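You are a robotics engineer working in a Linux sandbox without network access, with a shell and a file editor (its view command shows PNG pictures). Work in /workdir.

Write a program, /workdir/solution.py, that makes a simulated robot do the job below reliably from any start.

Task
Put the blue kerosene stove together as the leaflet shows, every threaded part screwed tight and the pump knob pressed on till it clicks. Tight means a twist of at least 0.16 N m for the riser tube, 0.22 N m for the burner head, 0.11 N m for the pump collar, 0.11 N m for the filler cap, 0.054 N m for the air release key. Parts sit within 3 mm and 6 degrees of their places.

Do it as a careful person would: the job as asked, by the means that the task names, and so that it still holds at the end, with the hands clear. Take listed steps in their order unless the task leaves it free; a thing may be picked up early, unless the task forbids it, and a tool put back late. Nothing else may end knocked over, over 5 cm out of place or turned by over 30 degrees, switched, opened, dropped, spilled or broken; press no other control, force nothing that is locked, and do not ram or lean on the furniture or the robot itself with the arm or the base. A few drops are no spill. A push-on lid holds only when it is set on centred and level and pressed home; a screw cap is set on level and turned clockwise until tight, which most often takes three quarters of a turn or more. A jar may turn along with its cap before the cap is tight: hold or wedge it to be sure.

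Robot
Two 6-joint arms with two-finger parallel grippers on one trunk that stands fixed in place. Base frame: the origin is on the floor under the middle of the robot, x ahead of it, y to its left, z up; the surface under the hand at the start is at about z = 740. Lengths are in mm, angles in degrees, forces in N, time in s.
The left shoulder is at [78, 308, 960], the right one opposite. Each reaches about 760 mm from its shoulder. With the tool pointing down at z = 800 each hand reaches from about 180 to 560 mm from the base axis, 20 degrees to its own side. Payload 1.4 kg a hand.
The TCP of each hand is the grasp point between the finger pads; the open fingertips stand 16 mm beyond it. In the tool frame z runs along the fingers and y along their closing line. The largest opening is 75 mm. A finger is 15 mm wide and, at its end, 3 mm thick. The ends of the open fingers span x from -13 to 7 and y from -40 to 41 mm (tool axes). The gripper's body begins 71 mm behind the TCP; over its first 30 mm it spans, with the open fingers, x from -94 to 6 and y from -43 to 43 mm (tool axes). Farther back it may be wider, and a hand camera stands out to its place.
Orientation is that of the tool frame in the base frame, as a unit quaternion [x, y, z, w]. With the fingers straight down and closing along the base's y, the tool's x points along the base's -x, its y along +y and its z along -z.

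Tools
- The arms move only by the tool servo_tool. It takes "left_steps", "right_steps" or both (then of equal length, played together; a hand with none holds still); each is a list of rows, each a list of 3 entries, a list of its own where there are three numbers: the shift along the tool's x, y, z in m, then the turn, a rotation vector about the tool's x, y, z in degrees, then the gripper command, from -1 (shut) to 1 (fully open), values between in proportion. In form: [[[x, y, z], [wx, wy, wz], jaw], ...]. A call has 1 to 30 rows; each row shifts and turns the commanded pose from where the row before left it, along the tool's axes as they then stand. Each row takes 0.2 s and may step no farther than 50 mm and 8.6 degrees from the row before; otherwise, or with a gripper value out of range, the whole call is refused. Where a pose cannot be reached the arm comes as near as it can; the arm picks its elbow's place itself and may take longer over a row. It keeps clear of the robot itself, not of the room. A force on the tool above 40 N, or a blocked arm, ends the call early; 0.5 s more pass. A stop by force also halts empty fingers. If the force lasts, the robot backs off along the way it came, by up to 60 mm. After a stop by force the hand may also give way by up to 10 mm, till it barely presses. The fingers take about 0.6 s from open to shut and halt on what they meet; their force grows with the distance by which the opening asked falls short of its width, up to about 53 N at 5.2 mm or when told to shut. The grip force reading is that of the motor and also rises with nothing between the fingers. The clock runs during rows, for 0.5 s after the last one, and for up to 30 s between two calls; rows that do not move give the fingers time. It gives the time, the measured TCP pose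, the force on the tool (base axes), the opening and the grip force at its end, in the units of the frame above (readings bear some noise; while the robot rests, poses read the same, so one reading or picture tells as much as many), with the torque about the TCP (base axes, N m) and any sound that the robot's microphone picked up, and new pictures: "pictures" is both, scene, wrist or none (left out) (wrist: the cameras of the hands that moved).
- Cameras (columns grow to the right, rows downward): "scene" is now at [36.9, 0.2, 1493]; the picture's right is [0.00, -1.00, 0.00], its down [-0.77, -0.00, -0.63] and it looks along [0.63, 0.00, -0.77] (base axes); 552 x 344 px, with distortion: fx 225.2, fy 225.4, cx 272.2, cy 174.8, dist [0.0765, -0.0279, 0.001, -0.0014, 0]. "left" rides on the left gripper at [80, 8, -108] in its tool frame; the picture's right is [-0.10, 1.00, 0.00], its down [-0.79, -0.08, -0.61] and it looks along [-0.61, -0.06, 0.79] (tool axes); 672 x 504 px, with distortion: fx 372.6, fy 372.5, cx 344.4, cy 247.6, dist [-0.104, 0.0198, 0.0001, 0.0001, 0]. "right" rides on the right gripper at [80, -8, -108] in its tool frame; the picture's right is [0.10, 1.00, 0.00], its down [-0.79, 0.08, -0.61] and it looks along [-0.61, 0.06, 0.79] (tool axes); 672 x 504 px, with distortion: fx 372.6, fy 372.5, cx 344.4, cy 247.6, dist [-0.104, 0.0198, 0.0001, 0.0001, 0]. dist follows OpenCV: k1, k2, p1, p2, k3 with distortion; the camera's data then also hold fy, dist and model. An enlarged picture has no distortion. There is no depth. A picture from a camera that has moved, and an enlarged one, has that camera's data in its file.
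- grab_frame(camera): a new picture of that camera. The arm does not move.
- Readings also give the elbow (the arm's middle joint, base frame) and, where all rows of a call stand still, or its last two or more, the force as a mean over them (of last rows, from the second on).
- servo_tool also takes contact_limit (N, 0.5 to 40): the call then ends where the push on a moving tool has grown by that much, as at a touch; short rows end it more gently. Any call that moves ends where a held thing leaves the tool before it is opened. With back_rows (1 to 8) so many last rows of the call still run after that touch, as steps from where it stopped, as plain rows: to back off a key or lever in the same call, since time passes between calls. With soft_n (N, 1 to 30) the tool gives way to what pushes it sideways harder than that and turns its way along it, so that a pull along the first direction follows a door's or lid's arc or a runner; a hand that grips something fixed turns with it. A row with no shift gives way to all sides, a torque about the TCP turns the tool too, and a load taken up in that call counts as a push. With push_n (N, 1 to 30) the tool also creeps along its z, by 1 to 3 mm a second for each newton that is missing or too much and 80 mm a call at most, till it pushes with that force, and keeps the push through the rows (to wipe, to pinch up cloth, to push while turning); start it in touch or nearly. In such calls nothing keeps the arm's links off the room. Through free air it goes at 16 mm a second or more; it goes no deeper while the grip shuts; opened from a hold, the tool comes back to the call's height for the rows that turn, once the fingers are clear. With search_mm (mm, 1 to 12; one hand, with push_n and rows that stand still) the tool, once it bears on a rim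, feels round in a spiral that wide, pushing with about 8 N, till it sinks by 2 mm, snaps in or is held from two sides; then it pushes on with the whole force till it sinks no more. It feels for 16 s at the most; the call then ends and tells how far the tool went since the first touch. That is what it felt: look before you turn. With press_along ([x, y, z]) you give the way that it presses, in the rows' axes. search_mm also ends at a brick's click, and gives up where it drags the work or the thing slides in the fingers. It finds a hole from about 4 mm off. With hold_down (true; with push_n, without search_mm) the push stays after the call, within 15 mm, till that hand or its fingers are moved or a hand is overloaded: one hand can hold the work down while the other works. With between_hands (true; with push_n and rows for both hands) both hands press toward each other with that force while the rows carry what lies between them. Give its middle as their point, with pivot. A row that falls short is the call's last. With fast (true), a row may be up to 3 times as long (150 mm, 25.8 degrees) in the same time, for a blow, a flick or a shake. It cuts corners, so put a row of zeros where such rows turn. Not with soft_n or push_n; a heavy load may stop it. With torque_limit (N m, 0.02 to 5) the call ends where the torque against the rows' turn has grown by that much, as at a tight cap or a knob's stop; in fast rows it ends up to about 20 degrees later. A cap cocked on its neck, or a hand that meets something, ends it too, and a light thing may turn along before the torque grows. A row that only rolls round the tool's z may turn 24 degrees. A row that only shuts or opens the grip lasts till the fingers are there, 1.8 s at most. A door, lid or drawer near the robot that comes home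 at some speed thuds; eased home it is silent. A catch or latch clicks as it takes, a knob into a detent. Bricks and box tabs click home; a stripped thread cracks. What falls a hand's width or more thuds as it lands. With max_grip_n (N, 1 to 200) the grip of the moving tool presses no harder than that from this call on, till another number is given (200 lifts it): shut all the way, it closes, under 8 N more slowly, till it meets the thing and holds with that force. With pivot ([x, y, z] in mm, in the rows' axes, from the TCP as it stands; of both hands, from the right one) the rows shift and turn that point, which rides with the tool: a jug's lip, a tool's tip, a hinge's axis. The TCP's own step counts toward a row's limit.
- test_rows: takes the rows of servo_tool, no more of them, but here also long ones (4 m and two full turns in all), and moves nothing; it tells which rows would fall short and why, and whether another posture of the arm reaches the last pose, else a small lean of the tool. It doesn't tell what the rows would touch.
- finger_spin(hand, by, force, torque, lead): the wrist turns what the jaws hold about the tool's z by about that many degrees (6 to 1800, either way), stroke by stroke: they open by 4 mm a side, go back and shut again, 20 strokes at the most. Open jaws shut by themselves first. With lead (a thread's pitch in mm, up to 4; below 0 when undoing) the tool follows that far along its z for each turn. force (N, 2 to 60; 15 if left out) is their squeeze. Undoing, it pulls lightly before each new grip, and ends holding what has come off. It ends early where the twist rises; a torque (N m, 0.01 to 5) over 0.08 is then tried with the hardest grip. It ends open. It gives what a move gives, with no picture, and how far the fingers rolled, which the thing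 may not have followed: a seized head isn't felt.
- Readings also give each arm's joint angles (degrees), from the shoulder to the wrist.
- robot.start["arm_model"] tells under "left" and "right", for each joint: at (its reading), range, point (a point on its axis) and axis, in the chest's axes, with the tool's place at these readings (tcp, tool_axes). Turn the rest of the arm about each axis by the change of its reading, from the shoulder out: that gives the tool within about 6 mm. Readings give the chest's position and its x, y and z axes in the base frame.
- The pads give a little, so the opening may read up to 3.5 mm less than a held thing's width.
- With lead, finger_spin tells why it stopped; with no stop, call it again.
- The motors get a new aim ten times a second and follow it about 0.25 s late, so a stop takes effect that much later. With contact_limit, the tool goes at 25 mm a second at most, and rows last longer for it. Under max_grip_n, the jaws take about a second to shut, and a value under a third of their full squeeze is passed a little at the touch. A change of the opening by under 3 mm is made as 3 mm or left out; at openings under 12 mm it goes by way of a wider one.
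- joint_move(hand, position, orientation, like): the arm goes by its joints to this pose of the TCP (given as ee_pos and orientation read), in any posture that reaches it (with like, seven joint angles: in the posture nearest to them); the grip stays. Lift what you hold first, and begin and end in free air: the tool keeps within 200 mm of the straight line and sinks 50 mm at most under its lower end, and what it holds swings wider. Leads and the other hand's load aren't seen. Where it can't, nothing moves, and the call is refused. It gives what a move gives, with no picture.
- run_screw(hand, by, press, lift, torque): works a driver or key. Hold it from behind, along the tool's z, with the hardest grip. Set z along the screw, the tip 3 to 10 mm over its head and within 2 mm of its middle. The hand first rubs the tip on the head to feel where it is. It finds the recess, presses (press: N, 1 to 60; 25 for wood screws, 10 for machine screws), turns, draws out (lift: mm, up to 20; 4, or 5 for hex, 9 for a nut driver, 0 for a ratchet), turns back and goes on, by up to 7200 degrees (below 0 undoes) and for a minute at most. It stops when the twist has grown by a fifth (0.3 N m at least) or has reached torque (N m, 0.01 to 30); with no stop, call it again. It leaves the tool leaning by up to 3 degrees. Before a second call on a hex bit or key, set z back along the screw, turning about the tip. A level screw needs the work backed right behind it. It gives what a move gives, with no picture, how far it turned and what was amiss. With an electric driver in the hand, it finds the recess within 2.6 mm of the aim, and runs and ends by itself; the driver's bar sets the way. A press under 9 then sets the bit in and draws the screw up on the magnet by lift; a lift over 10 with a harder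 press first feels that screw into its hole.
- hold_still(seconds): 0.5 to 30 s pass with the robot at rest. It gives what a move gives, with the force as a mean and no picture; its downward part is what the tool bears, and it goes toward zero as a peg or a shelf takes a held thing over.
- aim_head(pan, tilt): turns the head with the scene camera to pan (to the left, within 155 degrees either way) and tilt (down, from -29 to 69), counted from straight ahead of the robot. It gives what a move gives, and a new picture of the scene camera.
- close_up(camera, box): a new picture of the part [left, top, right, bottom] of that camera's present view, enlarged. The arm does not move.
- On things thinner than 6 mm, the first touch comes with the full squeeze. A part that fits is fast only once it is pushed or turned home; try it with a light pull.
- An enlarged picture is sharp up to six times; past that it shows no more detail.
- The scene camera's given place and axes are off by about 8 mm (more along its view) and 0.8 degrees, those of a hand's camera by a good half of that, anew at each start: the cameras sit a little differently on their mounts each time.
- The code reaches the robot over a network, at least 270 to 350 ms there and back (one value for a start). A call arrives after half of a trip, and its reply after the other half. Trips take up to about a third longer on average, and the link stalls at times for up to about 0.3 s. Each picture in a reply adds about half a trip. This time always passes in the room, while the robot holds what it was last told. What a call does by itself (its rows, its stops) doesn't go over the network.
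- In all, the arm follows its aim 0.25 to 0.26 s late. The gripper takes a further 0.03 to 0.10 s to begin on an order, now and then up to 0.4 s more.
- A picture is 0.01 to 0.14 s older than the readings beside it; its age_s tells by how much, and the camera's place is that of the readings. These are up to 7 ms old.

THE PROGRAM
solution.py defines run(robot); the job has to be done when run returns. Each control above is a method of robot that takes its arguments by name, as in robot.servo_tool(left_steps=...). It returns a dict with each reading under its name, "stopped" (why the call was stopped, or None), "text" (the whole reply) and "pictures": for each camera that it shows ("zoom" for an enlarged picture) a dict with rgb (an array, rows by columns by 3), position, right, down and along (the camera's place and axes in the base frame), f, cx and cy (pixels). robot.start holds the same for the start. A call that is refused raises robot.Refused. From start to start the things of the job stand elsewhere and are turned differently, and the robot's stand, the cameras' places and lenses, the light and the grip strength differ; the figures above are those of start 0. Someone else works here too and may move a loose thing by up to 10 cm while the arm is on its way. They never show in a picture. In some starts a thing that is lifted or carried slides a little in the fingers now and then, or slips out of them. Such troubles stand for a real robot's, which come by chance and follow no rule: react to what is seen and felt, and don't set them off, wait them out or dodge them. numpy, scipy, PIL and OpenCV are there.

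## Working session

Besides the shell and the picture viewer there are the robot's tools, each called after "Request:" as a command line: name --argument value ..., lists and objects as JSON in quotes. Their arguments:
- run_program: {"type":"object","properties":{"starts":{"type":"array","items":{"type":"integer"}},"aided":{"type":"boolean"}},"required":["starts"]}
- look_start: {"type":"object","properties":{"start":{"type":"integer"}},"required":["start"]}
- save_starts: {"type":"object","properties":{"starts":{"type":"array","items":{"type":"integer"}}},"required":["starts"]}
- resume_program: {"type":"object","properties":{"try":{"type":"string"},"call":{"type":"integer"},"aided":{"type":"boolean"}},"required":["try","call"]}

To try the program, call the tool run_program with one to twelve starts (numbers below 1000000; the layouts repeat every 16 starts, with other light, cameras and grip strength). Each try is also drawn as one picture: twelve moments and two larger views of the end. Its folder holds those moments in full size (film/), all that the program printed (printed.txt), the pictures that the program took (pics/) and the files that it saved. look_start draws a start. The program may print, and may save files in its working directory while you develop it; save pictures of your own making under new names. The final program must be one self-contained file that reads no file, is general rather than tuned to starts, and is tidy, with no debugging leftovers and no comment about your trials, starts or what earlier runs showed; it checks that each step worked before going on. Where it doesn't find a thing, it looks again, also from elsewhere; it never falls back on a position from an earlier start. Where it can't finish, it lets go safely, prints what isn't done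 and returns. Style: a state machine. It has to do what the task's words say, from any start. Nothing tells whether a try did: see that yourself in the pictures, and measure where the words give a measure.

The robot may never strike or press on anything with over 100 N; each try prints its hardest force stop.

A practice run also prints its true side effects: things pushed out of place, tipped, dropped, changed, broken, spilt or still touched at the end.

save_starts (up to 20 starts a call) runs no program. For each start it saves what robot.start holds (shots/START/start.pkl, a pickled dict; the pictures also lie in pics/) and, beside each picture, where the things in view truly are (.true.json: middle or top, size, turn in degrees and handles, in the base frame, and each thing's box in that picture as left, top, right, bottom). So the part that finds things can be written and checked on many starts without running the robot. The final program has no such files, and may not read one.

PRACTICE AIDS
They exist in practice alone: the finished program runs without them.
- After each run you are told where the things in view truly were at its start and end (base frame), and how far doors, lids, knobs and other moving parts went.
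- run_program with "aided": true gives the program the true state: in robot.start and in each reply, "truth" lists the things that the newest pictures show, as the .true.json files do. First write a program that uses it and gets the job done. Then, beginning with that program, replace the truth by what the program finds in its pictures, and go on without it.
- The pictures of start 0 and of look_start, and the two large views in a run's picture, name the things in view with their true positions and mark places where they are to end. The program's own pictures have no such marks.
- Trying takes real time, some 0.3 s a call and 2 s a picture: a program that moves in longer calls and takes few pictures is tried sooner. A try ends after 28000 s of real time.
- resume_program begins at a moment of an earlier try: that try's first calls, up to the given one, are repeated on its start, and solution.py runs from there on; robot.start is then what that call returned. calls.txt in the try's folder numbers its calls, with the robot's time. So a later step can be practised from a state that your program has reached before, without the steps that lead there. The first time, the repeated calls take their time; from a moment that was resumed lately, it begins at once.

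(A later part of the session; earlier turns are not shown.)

Request:
run_program --starts '[304,308,314,306,312,317,311,319,305,307,309,313]' --aided true

```text
start 304: the program ran to its end; ended at 673 s after 292 calls; force stops 0; side effects: none; picture: runs/018_start304/film.png
truly, at the start (base frame, mm): stove tank middle [518.0, 37.0, 801.0], turned -97.0 degrees; priming cup middle [452.0, -246.0, 746.0], turned -87.0 degrees; inner burner cap middle [618.0, -169.0, 749.0], turned -102.0 degrees; outer burner cap middle [583.0, -254.0, 754.0], turned -79.0 degrees; stove leg middle [402.0, 407.0, 827.0], turned -170.0 degrees; stove leg middle [411.0, 358.0, 827.0], turned -170.0 degrees; stove leg middle [419.0, 309.0, 827.0], turned -170.0 degrees; pot ring middle [617.0, 382.0, 750.0], turned -77.0 degrees; pump plunger middle [413.0, 257.0, 800.0], turned -80.0 degrees; riser tube middle [443.0, -183.0, 769.0], turned -75.0 degrees; burner head middle [435.0, -328.0, 763.0], turned -77.0 degrees; pump collar middle [522.0, -309.0, 747.0], turned -69.0 degrees; pump knob middle [679.0, -345.0, 751.0], turned -121.0 degrees; filler cap middle [401.0, 504.0, 752.0], turned -72.0 degrees; air release key middle [548.0, -362.0, 751.0], turned -83.0 degrees; stove leg rack middle [412.0, 333.0, 759.0], turned -80.0 degrees
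truly, at the end (base frame, mm): stove tank middle [321.0, -27.0, 801.0], turned -93.0 degrees; priming cup middle [325.0, 41.0, 822.0], turned -63.0 degrees; outer burner cap middle [324.0, 40.0, 866.0], turned -21.0 degrees; stove leg middle [402.0, 407.0, 827.0], turned -170.0 degrees; stove leg middle [411.0, 358.0, 827.0], turned -170.0 degrees; stove leg middle [419.0, 309.0, 827.0], turned -170.0 degrees; pot ring middle [617.0, 382.0, 750.0], turned -77.0 degrees; pump plunger middle [413.0, 257.0, 800.0], turned -80.0 degrees; riser tube middle [324.0, 41.0, 799.0], turned -108.0 degrees; burner head middle [324.0, 41.0, 841.0], turned -53.0 degrees; pump collar middle [522.0, -309.0, 747.0], turned -69.0 degrees; pump knob middle [679.0, -345.0, 751.0], turned -121.0 degrees; filler cap middle [401.0, 504.0, 752.0], turned -72.0 degrees; air release key middle [548.0, -362.0, 751.0], turned -83.0 degrees; stove leg rack middle [412.0, 333.0, 759.0], turned -80.0 degrees
Setback: the fingers have lost the burner head
The stove is put together.

start 308: the program ran to its end; ended at 315 s after 115 calls; force stops 0; side effects: none; picture: runs/018_start308/film.png
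truly, at the start (base frame, mm): stove tank middle [512.0, -10.0, 801.0], turned -96.0 degrees; priming cup middle [405.0, -281.0, 746.0], turned -79.0 degrees; inner burner cap middle [549.0, -233.0, 749.0], turned -108.0 degrees; outer burner cap middle [671.0, -269.0, 754.0], turned -99.0 degrees; stove leg middle [457.0, 370.0, 827.0], turned 167.0 degrees; stove leg middle [445.0, 321.0, 827.0], turned 167.0 degrees; stove leg middle [434.0, 272.0, 827.0], turned 167.0 degrees; pot ring middle [657.0, 271.0, 750.0], turned -74.0 degrees; pump plunger middle [408.0, 227.0, 800.0], turned -103.0 degrees; riser tube middle [497.0, -232.0, 769.0], turned -103.0 degrees; burner head middle [469.0, -373.0, 763.0], turned -87.0 degrees; pump collar middle [629.0, -343.0, 747.0], turned -74.0 degrees; pump knob middle [564.0, -355.0, 751.0], turned -83.0 degrees; filler cap middle [411.0, 466.0, 752.0], turned -54.0 degrees; air release key middle [513.0, -311.0, 751.0], turned -54.0 degrees; stove leg rack middle [437.0, 297.0, 759.0], turned -103.0 degrees
truly, at the end (base frame, mm): stove tank middle [335.0, -28.0, 801.0], turned -93.0 degrees; priming cup middle [405.0, -281.0, 746.0], turned -79.0 degrees; inner burner cap middle [549.0, -233.0, 749.0], turned -108.0 degrees; outer burner cap middle [671.0, -269.0, 754.0], turned -99.0 degrees; stove leg middle [457.0, 370.0, 827.0], turned 167.0 degrees; stove leg middle [445.0, 321.0, 827.0], turned 167.0 degrees; stove leg middle [434.0, 272.0, 827.0], turned 167.0 degrees; pot ring middle [657.0, 271.0, 750.0], turned -74.0 degrees; pump plunger middle [408.0, 227.0, 800.0], turned -103.0 degrees; riser tube middle [338.0, 41.0, 799.0], turned -48.0 degrees; burner head middle [469.0, -373.0, 763.0], turned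 -87.0 degrees; pump collar middle [629.0, -343.0, 747.0], turned -74.0 degrees; pump knob middle [564.0, -355.0, 751.0], turned -83.0 degrees; filler cap middle [411.0, 466.0, 752.0], turned -54.0 degrees; air release key middle [513.0, -311.0, 751.0], turned -54.0 degrees; stove leg rack middle [437.0, 297.0, 759.0], turned -103.0 degrees
Setback: the fingers have lost the riser tube
Setback: the fingers have lost the riser tube
Not done: riser tube, priming cup, burner head, inner burner cap, outer burner cap
The stove is put together.

start 314: the program ran to its end; ended at 582 s after 243 calls; force stops 0; side effects: none; picture: runs/018_start314/film.png
truly, at the start (base frame, mm): stove tank middle [645.0, 35.0, 801.0], turned -87.0 degrees; priming cup middle [427.0, -234.0, 746.0], turned -108.0 degrees; inner burner cap middle [530.0, -185.0, 749.0], turned -73.0 degrees; outer burner cap middle [629.0, -230.0, 754.0], turned -99.0 degrees; stove leg middle [390.0, 421.0, 827.0], turned -167.0 degrees; stove leg middle [401.0, 372.0, 827.0], turned -167.0 degrees; stove leg middle [412.0, 324.0, 827.0], turned -167.0 degrees; pot ring middle [618.0, 333.0, 750.0], turned -111.0 degrees; pump plunger middle [409.0, 272.0, 800.0], turned -77.0 degrees; riser tube middle [471.0, -167.0, 769.0], turned -127.0 degrees; burner head middle [489.0, -317.0, 763.0], turned -97.0 degrees; pump collar middle [561.0, -267.0, 747.0], turned -66.0 degrees; pump knob middle [559.0, -349.0, 751.0], turned -54.0 degrees; filler cap middle [385.0, 504.0, 752.0], turned -72.0 degrees; air release key middle [431.0, -345.0, 751.0], turned -105.0 degrees; stove leg rack middle [404.0, 347.0, 759.0], turned -77.0 degrees
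truly, at the end (base frame, mm): stove tank middle [342.0, -15.0, 801.0], turned -89.0 degrees; priming cup middle [358.0, 80.0, 772.0], turned -53.0 degrees; inner burner cap middle [530.0, -185.0, 749.0], turned -73.0 degrees; outer burner cap middle [629.0, -230.0, 754.0], turned -99.0 degrees; stove leg middle [390.0, 421.0, 827.0], turned -167.0 degrees; stove leg middle [401.0, 372.0, 827.0], turned -167.0 degrees; stove leg middle [412.0, 324.0, 827.0], turned -167.0 degrees; pot ring middle [618.0, 333.0, 750.0], turned -111.0 degrees; pump plunger middle [409.0, 272.0, 800.0], turned -77.0 degrees; riser tube middle [340.0, 54.0, 799.0], turned -104.0 degrees; burner head middle [489.0, -317.0, 763.0], turned -97.0 degrees; pump collar middle [561.0, -267.0, 747.0], turned -66.0 degrees; pump knob middle [559.0, -349.0, 751.0], turned -54.0 degrees; filler cap middle [385.0, 504.0, 752.0], turned -72.0 degrees; air release key middle [431.0, -345.0, 751.0], turned -105.0 degrees; stove leg rack middle [404.0, 347.0, 759.0], turned -77.0 degrees
Setback: the priming cup is not on the stove
Setback: the priming cup is not where it was
Setback: the priming cup is nowhere in sight
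Not done: priming cup, burner head, inner burner cap, outer burner cap
The stove is put together.

start 306: the program ran to its end; ended at 744 s after 346 calls; force stops 0; side effects: none; picture: runs/018_start306/film.png
truly, at the start (base frame, mm): stove tank middle [589.0, 58.0, 801.0], turned -84.0 degrees; priming cup middle [463.0, -166.0, 746.0], turned -70.0 degrees; inner burner cap middle [527.0, -156.0, 749.0], turned -99.0 degrees; outer burner cap middle [659.0, -222.0, 754.0], turned -100.0 degrees; stove leg middle [483.0, 425.0, 827.0], turned 167.0 degrees; stove leg middle [471.0, 376.0, 827.0], turned 167.0 degrees; stove leg middle [460.0, 327.0, 827.0], turned 167.0 degrees; pot ring middle [645.0, 404.0, 750.0], turned -94.0 degrees; pump plunger middle [434.0, 282.0, 800.0], turned -103.0 degrees; riser tube middle [394.0, -123.0, 769.0], turned -96.0 degrees; burner head middle [421.0, -330.0, 763.0], turned -114.0 degrees; pump collar middle [651.0, -353.0, 747.0], turned -116.0 degrees; pump knob middle [555.0, -326.0, 751.0], turned -105.0 degrees; filler cap middle [396.0, 496.0, 752.0], turned -82.0 degrees; air release key middle [523.0, -423.0, 751.0], turned -60.0 degrees; stove leg rack middle [463.0, 352.0, 759.0], turned -103.0 degrees
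truly, at the end (base frame, mm): stove tank middle [321.0, -27.0, 801.0], turned -97.0 degrees; priming cup middle [463.0, -166.0, 746.0], turned -70.0 degrees; inner burner cap middle [527.0, -156.0, 749.0], turned -99.0 degrees; outer burner cap middle [659.0, -222.0, 754.0], turned -100.0 degrees; stove leg middle [402.0, 202.0, 747.0], turned 161.0 degrees; stove leg middle [270.0, 16.0, 827.0], turned -157.0 degrees; stove leg middle [381.0, 2.0, 827.0], turned -37.0 degrees; pot ring middle [645.0, 404.0, 750.0], turned -94.0 degrees; pump plunger middle [434.0, 282.0, 800.0], turned -103.0 degrees; riser tube middle [307.0, -285.0, 769.0], turned -140.0 degrees; burner head middle [421.0, -330.0, 763.0], turned -114.0 degrees; pump collar middle [651.0, -353.0, 747.0], turned -116.0 degrees; pump knob middle [555.0, -326.0, 751.0], turned -105.0 degrees; filler cap middle [279.0, -119.0, 861.0], turned 73.0 degrees; air release key middle [533.0, -419.0, 751.0], turned -59.0 degrees; stove leg rack middle [463.0, 352.0, 759.0], turned -103.0 degrees
Setback: the leg does not go all the way in
Setback: the leg does not go all the way in
Setback: the leg does not go all the way in
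Not done: leg, pot ring, filler cap, air release key
Setback: the fingers stand at 13.2 mm instead of 4.2
Setback: the fingers stand at 13.5 mm instead of 4.2
Setback: the fingers stand at 13.8 mm instead of 4.2
Not done: air release key
The stove is put together.

start 312: the program ran to its end; ended at 646 s after 275 calls; force stops 0; side effects: none; picture: runs/018_start312/film.png
truly, at the start (base frame, mm): stove tank middle [553.0, 38.0, 801.0], turned -85.0 degrees; priming cup middle [481.0, -222.0, 746.0], turned -82.0 degrees; inner burner cap middle [647.0, -211.0, 749.0], turned -77.0 degrees; outer burner cap middle [553.0, -233.0, 754.0], turned -101.0 degrees; stove leg middle [447.0, 422.0, 827.0], turned 165.0 degrees; stove leg middle [435.0, 374.0, 827.0], turned 165.0 degrees; stove leg middle [422.0, 325.0, 827.0], turned 165.0 degrees; pot ring middle [620.0, 336.0, 750.0], turned -72.0 degrees; pump plunger middle [395.0, 281.0, 800.0], turned -105.0 degrees; riser tube middle [407.0, -160.0, 769.0], turned -84.0 degrees; burner head middle [409.0, -226.0, 763.0], turned -79.0 degrees; pump collar middle [514.0, -306.0, 747.0], turned -63.0 degrees; pump knob middle [658.0, -344.0, 751.0], turned -116.0 degrees; filler cap middle [550.0, 473.0, 752.0], turned -99.0 degrees; air release key middle [591.0, -301.0, 751.0], turned -67.0 degrees; stove leg rack middle [426.0, 350.0, 759.0], turned -105.0 degrees
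truly, at the end (base frame, mm): stove tank middle [353.0, -26.0, 801.0], turned -93.0 degrees; priming cup middle [481.0, -222.0, 746.0], turned -82.0 degrees; inner burner cap middle [647.0, -211.0, 749.0], turned -77.0 degrees; outer burner cap middle [553.0, -233.0, 754.0], turned -101.0 degrees; stove leg middle [360.0, 106.0, 827.0], turned 87.0 degrees; stove leg middle [299.0, 13.0, 827.0], turned -153.0 degrees; stove leg middle [411.0, 7.0, 827.0], turned -33.0 degrees; pot ring middle [358.0, 43.0, 902.0], turned -92.0 degrees; pump plunger middle [395.0, 280.0, 800.0], turned -104.0 degrees; riser tube middle [335.0, -314.0, 769.0], turned -161.0 degrees; burner head middle [409.0, -226.0, 763.0], turned -79.0 degrees; pump collar middle [514.0, -306.0, 747.0], turned -63.0 degrees; pump knob middle [658.0, -344.0, 751.0], turned -116.0 degrees; filler cap middle [317.0, -121.0, 858.0], turned 131.0 degrees; air release key middle [598.0, -305.0, 751.0], turned -53.0 degrees; stove leg rack middle [426.0, 350.0, 759.0], turned -104.0 degrees
Setback: the fingers stand at 13.2 mm instead of 4.2
Setback: the filler cap is not where it was
Setback: the fingers stand at 13.9 mm instead of 4.2
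Setback: the fingers stand at 13.2 mm instead of 4.2
Setback: the air release key is not where it was
Not done: air release key
The stove is put together.

start 317: the program ran to its end; ended at 901 s after 430 calls; force stops 0; side effects: pstove grip is still touched; picture: runs/018_start317/film.png
truly, at the start (base frame, mm): stove tank middle [576.0, 35.0, 801.0], turned -95.0 degrees; priming cup middle [391.0, -206.0, 746.0], turned -54.0 degrees; inner burner cap middle [541.0, -165.0, 749.0], turned -73.0 degrees; outer burner cap middle [568.0, -236.0, 754.0], turned -99.0 degrees; stove leg middle [394.0, 404.0, 827.0], turned 168.0 degrees; stove leg middle [384.0, 355.0, 827.0], turned 168.0 degrees; stove leg middle [374.0, 306.0, 827.0], turned 168.0 degrees; pot ring middle [554.0, 332.0, 750.0], turned -95.0 degrees; pump plunger middle [349.0, 260.0, 800.0], turned -102.0 degrees; riser tube middle [398.0, -139.0, 769.0], turned -89.0 degrees; burner head middle [487.0, -322.0, 763.0], turned -81.0 degrees; pump collar middle [459.0, -244.0, 747.0], turned -85.0 degrees; pump knob middle [733.0, -267.0, 751.0], turned -125.0 degrees; filler cap middle [479.0, 540.0, 752.0], turned -91.0 degrees; air release key middle [590.0, -389.0, 751.0], turned -103.0 degrees; stove leg rack middle [377.0, 331.0, 759.0], turned -102.0 degrees
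truly, at the end (base frame, mm): stove tank middle [324.0, -27.0, 801.0], turned -100.0 degrees; priming cup middle [391.0, -206.0, 746.0], turned -54.0 degrees; inner burner cap middle [541.0, -165.0, 749.0], turned -73.0 degrees; outer burner cap middle [568.0, -236.0, 754.0], turned -99.0 degrees; stove leg middle [394.0, 404.0, 827.0], turned 168.0 degrees; stove leg middle [384.0, 355.0, 827.0], turned 168.0 degrees; stove leg middle [374.0, 306.0, 827.0], turned 168.0 degrees; pot ring middle [554.0, 332.0, 750.0], turned -95.0 degrees; pump plunger middle [334.0, -127.0, 850.0], turned 158.0 degrees; riser tube middle [320.0, -298.0, 769.0], turned -140.0 degrees; burner head middle [487.0, -322.0, 763.0], turned -81.0 degrees; pump collar middle [335.0, -127.0, 862.0], turned 159.0 degrees; pump knob middle [337.0, -126.0, 921.0], turned -107.0 degrees; filler cap middle [479.0, 540.0, 752.0], turned -91.0 degrees; air release key middle [590.0, -389.0, 751.0], turned -103.0 degrees; stove leg rack middle [376.0, 331.0, 759.0], turned -102.0 degrees
Setback: the leg is out of reach
Setback: the leg is out of reach
Setback: the leg is out of reach
Not done: leg, leg, leg, pot ring, pump plunger, pump collar, pump knob
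Setback: the pump knob does not go in

start 311: the program ran to its end; ended at 175 s after 73 calls; force stops 0; side effects: none; picture: runs/018_start311/film.png
truly, at the start (base frame, mm): stove tank middle [653.0, 39.0, 801.0], turned -89.0 degrees; priming cup middle [504.0, -244.0, 746.0], turned -95.0 degrees; inner burner cap middle [569.0, -225.0, 749.0], turned -124.0 degrees; outer burner cap middle [622.0, -281.0, 754.0], turned -103.0 degrees; stove leg middle [431.0, 347.0, 827.0], turned 169.0 degrees; stove leg middle [422.0, 298.0, 827.0], turned 169.0 degrees; stove leg middle [412.0, 249.0, 827.0], turned 169.0 degrees; pot ring middle [598.0, 310.0, 750.0], turned -84.0 degrees; pump plunger middle [388.0, 203.0, 800.0], turned -101.0 degrees; riser tube middle [468.0, -138.0, 769.0], turned -57.0 degrees; burner head middle [381.0, -203.0, 763.0], turned -55.0 degrees; pump collar middle [553.0, -322.0, 747.0], turned -79.0 degrees; pump knob middle [657.0, -357.0, 751.0], turned -89.0 degrees; filler cap middle [357.0, 450.0, 752.0], turned -71.0 degrees; air release key middle [470.0, -425.0, 751.0], turned -104.0 degrees; stove leg rack middle [415.0, 274.0, 759.0], turned -101.0 degrees
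truly, at the end (base frame, mm): stove tank middle [653.0, 39.0, 801.0], turned -89.0 degrees; priming cup middle [504.0, -244.0, 746.0], turned -95.0 degrees; inner burner cap middle [569.0, -225.0, 749.0], turned -124.0 degrees; outer burner cap middle [622.0, -281.0, 754.0], turned -103.0 degrees; stove leg middle [431.0, 347.0, 827.0], turned 169.0 degrees; stove leg middle [422.0, 298.0, 827.0], turned 169.0 degrees; stove leg middle [412.0, 249.0, 827.0], turned 169.0 degrees; pot ring middle [598.0, 310.0, 750.0], turned -84.0 degrees; pump plunger middle [388.0, 203.0, 800.0], turned -101.0 degrees; riser tube middle [325.0, -390.0, 769.0], turned -100.0 degrees; burner head middle [395.0, -300.0, 763.0], turned -76.0 degrees; pump collar middle [553.0, -322.0, 747.0], turned -79.0 degrees; pump knob middle [657.0, -357.0, 751.0], turned -89.0 degrees; filler cap middle [357.0, 450.0, 752.0], turned -71.0 degrees; air release key middle [470.0, -425.0, 751.0], turned -104.0 degrees; stove leg rack middle [415.0, 274.0, 759.0], turned -101.0 degrees
Setback: the tank is not where it was
Setback: the tank is not where it was
Setback: the tank is not where it was
Not done: filler cap, air release key, pump plunger, pump collar, pump knob

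start 319: the program ran to its end; ended at 154 s after 64 calls; force stops 0; side effects: none; picture: runs/018_start319/film.png
truly, at the start (base frame, mm): stove tank middle [607.0, -55.0, 801.0], turned -85.0 degrees; priming cup middle [442.0, -309.0, 746.0], turned -74.0 degrees; inner burner cap middle [504.0, -273.0, 749.0], turned -91.0 degrees; outer burner cap middle [619.0, -292.0, 754.0], turned -125.0 degrees; stove leg middle [472.0, 333.0, 827.0], turned -179.0 degrees; stove leg middle [473.0, 283.0, 827.0], turned -180.0 degrees; stove leg middle [473.0, 233.0, 827.0], turned -180.0 degrees; pot ring middle [618.0, 222.0, 750.0], turned -106.0 degrees; pump plunger middle [458.0, 183.0, 800.0], turned -89.0 degrees; riser tube middle [398.0, -132.0, 769.0], turned -94.0 degrees; burner head middle [434.0, -423.0, 763.0], turned -108.0 degrees; pump collar middle [534.0, -338.0, 747.0], turned -99.0 degrees; pump knob middle [794.0, -307.0, 751.0], turned -115.0 degrees; filler cap middle [373.0, 301.0, 752.0], turned -92.0 degrees; air release key middle [538.0, -413.0, 751.0], turned -111.0 degrees; stove leg rack middle [470.0, 258.0, 759.0], turned -89.0 degrees
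truly, at the end (base frame, mm): stove tank middle [607.0, -55.0, 801.0], turned -85.0 degrees; priming cup middle [442.0, -309.0, 746.0], turned -74.0 degrees; inner burner cap middle [504.0, -273.0, 749.0], turned -91.0 degrees; outer burner cap middle [619.0, -292.0, 754.0], turned -125.0 degrees; stove leg middle [472.0, 333.0, 827.0], turned -179.0 degrees; stove leg middle [473.0, 283.0, 827.0], turned -180.0 degrees; stove leg middle [473.0, 233.0, 827.0], turned -180.0 degrees; pot ring middle [618.0, 222.0, 750.0], turned -106.0 degrees; pump plunger middle [458.0, 183.0, 800.0], turned -89.0 degrees; riser tube middle [330.0, -279.0, 769.0], turned -79.0 degrees; burner head middle [434.0, -423.0, 763.0], turned -108.0 degrees; pump collar middle [534.0, -338.0, 747.0], turned -99.0 degrees; pump knob middle [794.0, -307.0, 751.0], turned -115.0 degrees; filler cap middle [373.0, 301.0, 752.0], turned -92.0 degrees; air release key middle [538.0, -413.0, 751.0], turned -111.0 degrees; stove leg rack middle [470.0, 258.0, 759.0], turned -89.0 degrees
Setback: the tank is not where it was
Setback: the tank is not where it was
Setback: the tank is not where it was
Not done: filler cap, air release key, pump plunger, pump collar, pump knob

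start 305: the program ran to its end; ended at 253 s after 116 calls; force stops 0; side effects: none; picture: runs/018_start305/film.png
truly, at the start (base frame, mm): stove tank middle [636.0, 47.0, 801.0], turned -81.0 degrees; priming cup middle [365.0, -123.0, 746.0], turned -126.0 degrees; inner burner cap middle [431.0, -87.0, 749.0], turned -101.0 degrees; outer burner cap middle [624.0, -228.0, 754.0], turned -97.0 degrees; stove leg middle [427.0, 372.0, 827.0], turned 180.0 degrees; stove leg middle [427.0, 322.0, 827.0], turned 180.0 degrees; stove leg middle [427.0, 272.0, 827.0], turned 180.0 degrees; pot ring middle [637.0, 366.0, 750.0], turned -90.0 degrees; pump plunger middle [412.0, 222.0, 800.0], turned -90.0 degrees; riser tube middle [434.0, -144.0, 769.0], turned -106.0 degrees; burner head middle [380.0, -266.0, 763.0], turned -121.0 degrees; pump collar middle [489.0, -199.0, 747.0], turned -122.0 degrees; pump knob middle [597.0, -328.0, 751.0], turned -73.0 degrees; filler cap middle [480.0, 526.0, 752.0], turned -79.0 degrees; air release key middle [537.0, -380.0, 751.0], turned -123.0 degrees; stove leg rack middle [424.0, 297.0, 759.0], turned -90.0 degrees
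truly, at the end (base frame, mm): stove tank middle [636.0, 47.0, 801.0], turned -81.0 degrees; priming cup middle [307.0, -347.0, 746.0], turned -125.0 degrees; inner burner cap middle [435.0, -365.0, 749.0], turned -148.0 degrees; outer burner cap middle [624.0, -228.0, 754.0], turned -97.0 degrees; stove leg middle [427.0, 372.0, 827.0], turned 180.0 degrees; stove leg middle [427.0, 322.0, 827.0], turned 180.0 degrees; stove leg middle [427.0, 272.0, 827.0], turned 180.0 degrees; pot ring middle [637.0, 366.0, 750.0], turned -90.0 degrees; pump plunger middle [412.0, 222.0, 800.0], turned -90.0 degrees; riser tube middle [506.0, -291.0, 769.0], turned -159.0 degrees; burner head middle [380.0, -266.0, 763.0], turned -121.0 degrees; pump collar middle [489.0, -199.0, 747.0], turned -122.0 degrees; pump knob middle [597.0, -328.0, 751.0], turned -73.0 degrees; filler cap middle [480.0, 526.0, 752.0], turned -79.0 degrees; air release key middle [537.0, -380.0, 751.0], turned -123.0 degrees; stove leg rack middle [424.0, 297.0, 759.0], turned -90.0 degrees
Setback: the tank is not where it was
Setback: the fingers stand at 0.0 mm instead of 22
Setback: the fingers stand at 0.0 mm instead of 22
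Not done: filler cap, air release key, pump plunger, pump collar, pump knob

start 307: the program ran to its end; ended at 902 s after 405 calls; force stops 0; side effects: pstove grip is still touched; picture: runs/018_start307/film.png
truly, at the start (base frame, mm): stove tank middle [540.0, 37.0, 801.0], turned -92.0 degrees; priming cup middle [486.0, -247.0, 746.0], turned -85.0 degrees; inner burner cap middle [492.0, -185.0, 749.0], turned -72.0 degrees; outer burner cap middle [612.0, -199.0, 754.0], turned -90.0 degrees; stove leg middle [515.0, 400.0, 827.0], turned 154.0 degrees; stove leg middle [493.0, 356.0, 827.0], turned 154.0 degrees; stove leg middle [471.0, 311.0, 827.0], turned 154.0 degrees; pot ring middle [665.0, 354.0, 750.0], turned -76.0 degrees; pump plunger middle [436.0, 272.0, 800.0], turned -116.0 degrees; riser tube middle [421.0, -170.0, 769.0], turned -75.0 degrees; burner head middle [407.0, -235.0, 763.0], turned -109.0 degrees; pump collar middle [483.0, -321.0, 747.0], turned -63.0 degrees; pump knob middle [587.0, -301.0, 751.0], turned -83.0 degrees; filler cap middle [424.0, 492.0, 752.0], turned -105.0 degrees; air release key middle [403.0, -371.0, 751.0], turned -54.0 degrees; stove leg rack middle [480.0, 334.0, 759.0], turned -116.0 degrees
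truly, at the end (base frame, mm): stove tank middle [345.0, -26.0, 801.0], turned -89.0 degrees; priming cup middle [486.0, -247.0, 746.0], turned -85.0 degrees; inner burner cap middle [492.0, -185.0, 749.0], turned -72.0 degrees; outer burner cap middle [612.0, -199.0, 754.0], turned -90.0 degrees; stove leg middle [515.0, 400.0, 827.0], turned 154.0 degrees; stove leg middle [493.0, 356.0, 827.0], turned 154.0 degrees; stove leg middle [471.0, 311.0, 827.0], turned 154.0 degrees; pot ring middle [665.0, 354.0, 750.0], turned -76.0 degrees; pump plunger middle [375.0, -123.0, 869.0], turned 161.0 degrees; riser tube middle [338.0, -314.0, 769.0], turned 140.0 degrees; burner head middle [407.0, -235.0, 763.0], turned -109.0 degrees; pump collar middle [376.0, -122.0, 859.0], turned -33.0 degrees; pump knob middle [373.0, -123.0, 921.0], turned -42.0 degrees; filler cap middle [472.0, -79.0, 752.0], turned 175.0 degrees; air release key middle [403.0, -371.0, 751.0], turned -54.0 degrees; stove leg rack middle [480.0, 334.0, 759.0], turned -116.0 degrees
Setback: the pump collar does not get tight
Setback: the pump knob does not go in

start 309: the program ran to its end; ended at 900 s after 434 calls; force stops 0; side effects: pstove grip is still touched; picture: runs/018_start309/film.png
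truly, at the start (base frame, mm): stove tank middle [539.0, -1.0, 801.0], turned -99.0 degrees; priming cup middle [384.0, -223.0, 746.0], turned -105.0 degrees; inner burner cap middle [566.0, -206.0, 749.0], turned -73.0 degrees; outer burner cap middle [460.0, -213.0, 754.0], turned -88.0 degrees; stove leg middle [496.0, 373.0, 827.0], turned -180.0 degrees; stove leg middle [496.0, 323.0, 827.0], turned -180.0 degrees; stove leg middle [496.0, 273.0, 827.0], turned -180.0 degrees; pot ring middle [666.0, 331.0, 750.0], turned -96.0 degrees; pump plunger middle [481.0, 223.0, 800.0], turned -90.0 degrees; riser tube middle [388.0, -134.0, 769.0], turned -84.0 degrees; burner head middle [464.0, -365.0, 763.0], turned -93.0 degrees; pump collar middle [594.0, -320.0, 747.0], turned -110.0 degrees; pump knob middle [589.0, -263.0, 751.0], turned -129.0 degrees; filler cap middle [590.0, 489.0, 752.0], turned -56.0 degrees; air release key middle [518.0, -492.0, 751.0], turned -111.0 degrees; stove leg rack middle [493.0, 298.0, 759.0], turned -90.0 degrees
truly, at the end (base frame, mm): stove tank middle [329.0, -30.0, 802.0], turned -92.0 degrees; priming cup middle [384.0, -223.0, 746.0], turned -105.0 degrees; inner burner cap middle [566.0, -206.0, 749.0], turned -73.0 degrees; outer burner cap middle [460.0, -213.0, 754.0], turned -88.0 degrees; stove leg middle [496.0, 373.0, 827.0], turned -180.0 degrees; stove leg middle [496.0, 323.0, 827.0], turned -180.0 degrees; stove leg middle [496.0, 273.0, 827.0], turned -180.0 degrees; pot ring middle [666.0, 331.0, 750.0], turned -96.0 degrees; pump plunger middle [352.0, -128.0, 870.0], turned 157.0 degrees; riser tube middle [333.0, -330.0, 769.0], turned -40.0 degrees; burner head middle [464.0, -365.0, 763.0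], turned -93.0 degrees; pump collar middle [353.0, -127.0, 861.0], turned 23.0 degrees; pump knob middle [349.0, -129.0, 922.0], turned 13.0 degrees; filler cap middle [462.0, -101.0, 752.0], turned -157.0 degrees; air release key middle [518.0, -492.0, 751.0], turned -111.0 degrees; stove leg rack middle [493.0, 298.0, 759.0], turned -90.0 degrees
Setback: the fingers have lost the pump collar
Setback: the pump knob does not go in

start 313: the program ran to its end; ended at 902 s after 453 calls; force stops 0; side effects: pstove plunger is still touched; pstove grip is still touched; picture: runs/018_start313/film.png
truly, at the start (base frame, mm): stove tank middle [514.0, 34.0, 801.0], turned -91.0 degrees; priming cup middle [358.0, -139.0, 746.0], turned -127.0 degrees; inner burner cap middle [528.0, -219.0, 749.0], turned -106.0 degrees; outer burner cap middle [579.0, -263.0, 754.0], turned -92.0 degrees; stove leg middle [446.0, 420.0, 827.0], turned -176.0 degrees; stove leg middle [450.0, 370.0, 827.0], turned -176.0 degrees; stove leg middle [453.0, 320.0, 827.0], turned -176.0 degrees; pot ring middle [607.0, 296.0, 750.0], turned -90.0 degrees; pump plunger middle [442.0, 269.0, 800.0], turned -86.0 degrees; riser tube middle [450.0, -163.0, 769.0], turned -98.0 degrees; burner head middle [391.0, -292.0, 763.0], turned -76.0 degrees; pump collar middle [530.0, -356.0, 747.0], turned -90.0 degrees; pump knob middle [688.0, -223.0, 751.0], turned -80.0 degrees; filler cap middle [618.0, 496.0, 752.0], turned -97.0 degrees; air release key middle [468.0, -268.0, 751.0], turned -86.0 degrees; stove leg rack middle [449.0, 345.0, 759.0], turned -86.0 degrees
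truly, at the end (base frame, mm): stove tank middle [379.0, -38.0, 838.0], turned -79.0 degrees; priming cup middle [304.0, -375.0, 746.0], turned 134.0 degrees; inner burner cap middle [528.0, -219.0, 749.0], turned -106.0 degrees; outer burner cap middle [579.0, -263.0, 754.0], turned -92.0 degrees; stove leg middle [446.0, 420.0, 827.0], turned -176.0 degrees; stove leg middle [450.0, 370.0, 827.0], turned -176.0 degrees; stove leg middle [453.0, 320.0, 827.0], turned -176.0 degrees; pot ring middle [607.0, 296.0, 750.0], turned -90.0 degrees; pump plunger middle [452.0, -123.0, 842.0], turned -164.0 degrees; riser tube middle [426.0, -407.0, 769.0], turned -42.0 degrees; burner head middle [391.0, -292.0, 763.0], turned -76.0 degrees; pump collar middle [460.0, -123.0, 851.0], turned -116.0 degrees; pump knob middle [488.0, -119.0, 881.0], turned -22.0 degrees; filler cap middle [618.0, 496.0, 752.0], turned -97.0 degrees; air release key middle [468.0, -268.0, 751.0], turned -86.0 degrees; stove leg rack middle [449.0, 345.0, 759.0], turned -86.0 degrees
Setback: the pump knob does not go in
Setback: the pump knob does not go in
```

```bash
cd /workdir && ls && wc -l src/*.py && ls runs | tail -20
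```

```text
__pycache__
an1.py
an2.py
an3.py
an4.py
an5.py
bias.py
build.py
col1.py
devlog.py
devtap.py
dv.py
dv2.py
exp.py
exp2.py
fit2.py
fit_finger.py
fit_part.py
fit_tank.py
ih.py
jl.py
lg.sh
lib0.py
mock.py
mont.py
ov.py
pics
refit.py
runs
shots
solution.py
src
src_017
start0
t1.py
t2.py
ts1.py
v
xp1.py
xp2.py
    96 src/a_geom.py
   309 src/b_vision.py
   179 src/c_models.py
   113 src/c_search.py
    55 src/d_chain.py
   190 src/e_arm.py
    51 src/f_belief.py
   200 src/g_bench.py
   232 src/h_hand.py
   198 src/i_plans.py
   132 src/j_skills.py
   318 src/k_fitting.py
   305 src/l_job.py
  2378 total
017_start218
017_start220
017_start221
017_start223
018_start304
018_start305
018_start306
018_start307
018_start308
018_start309
018_start311
018_start312
018_start313
018_start314
018_start317
018_start319
mock_start0
mock_start2
mock_start3
mock_start4
```

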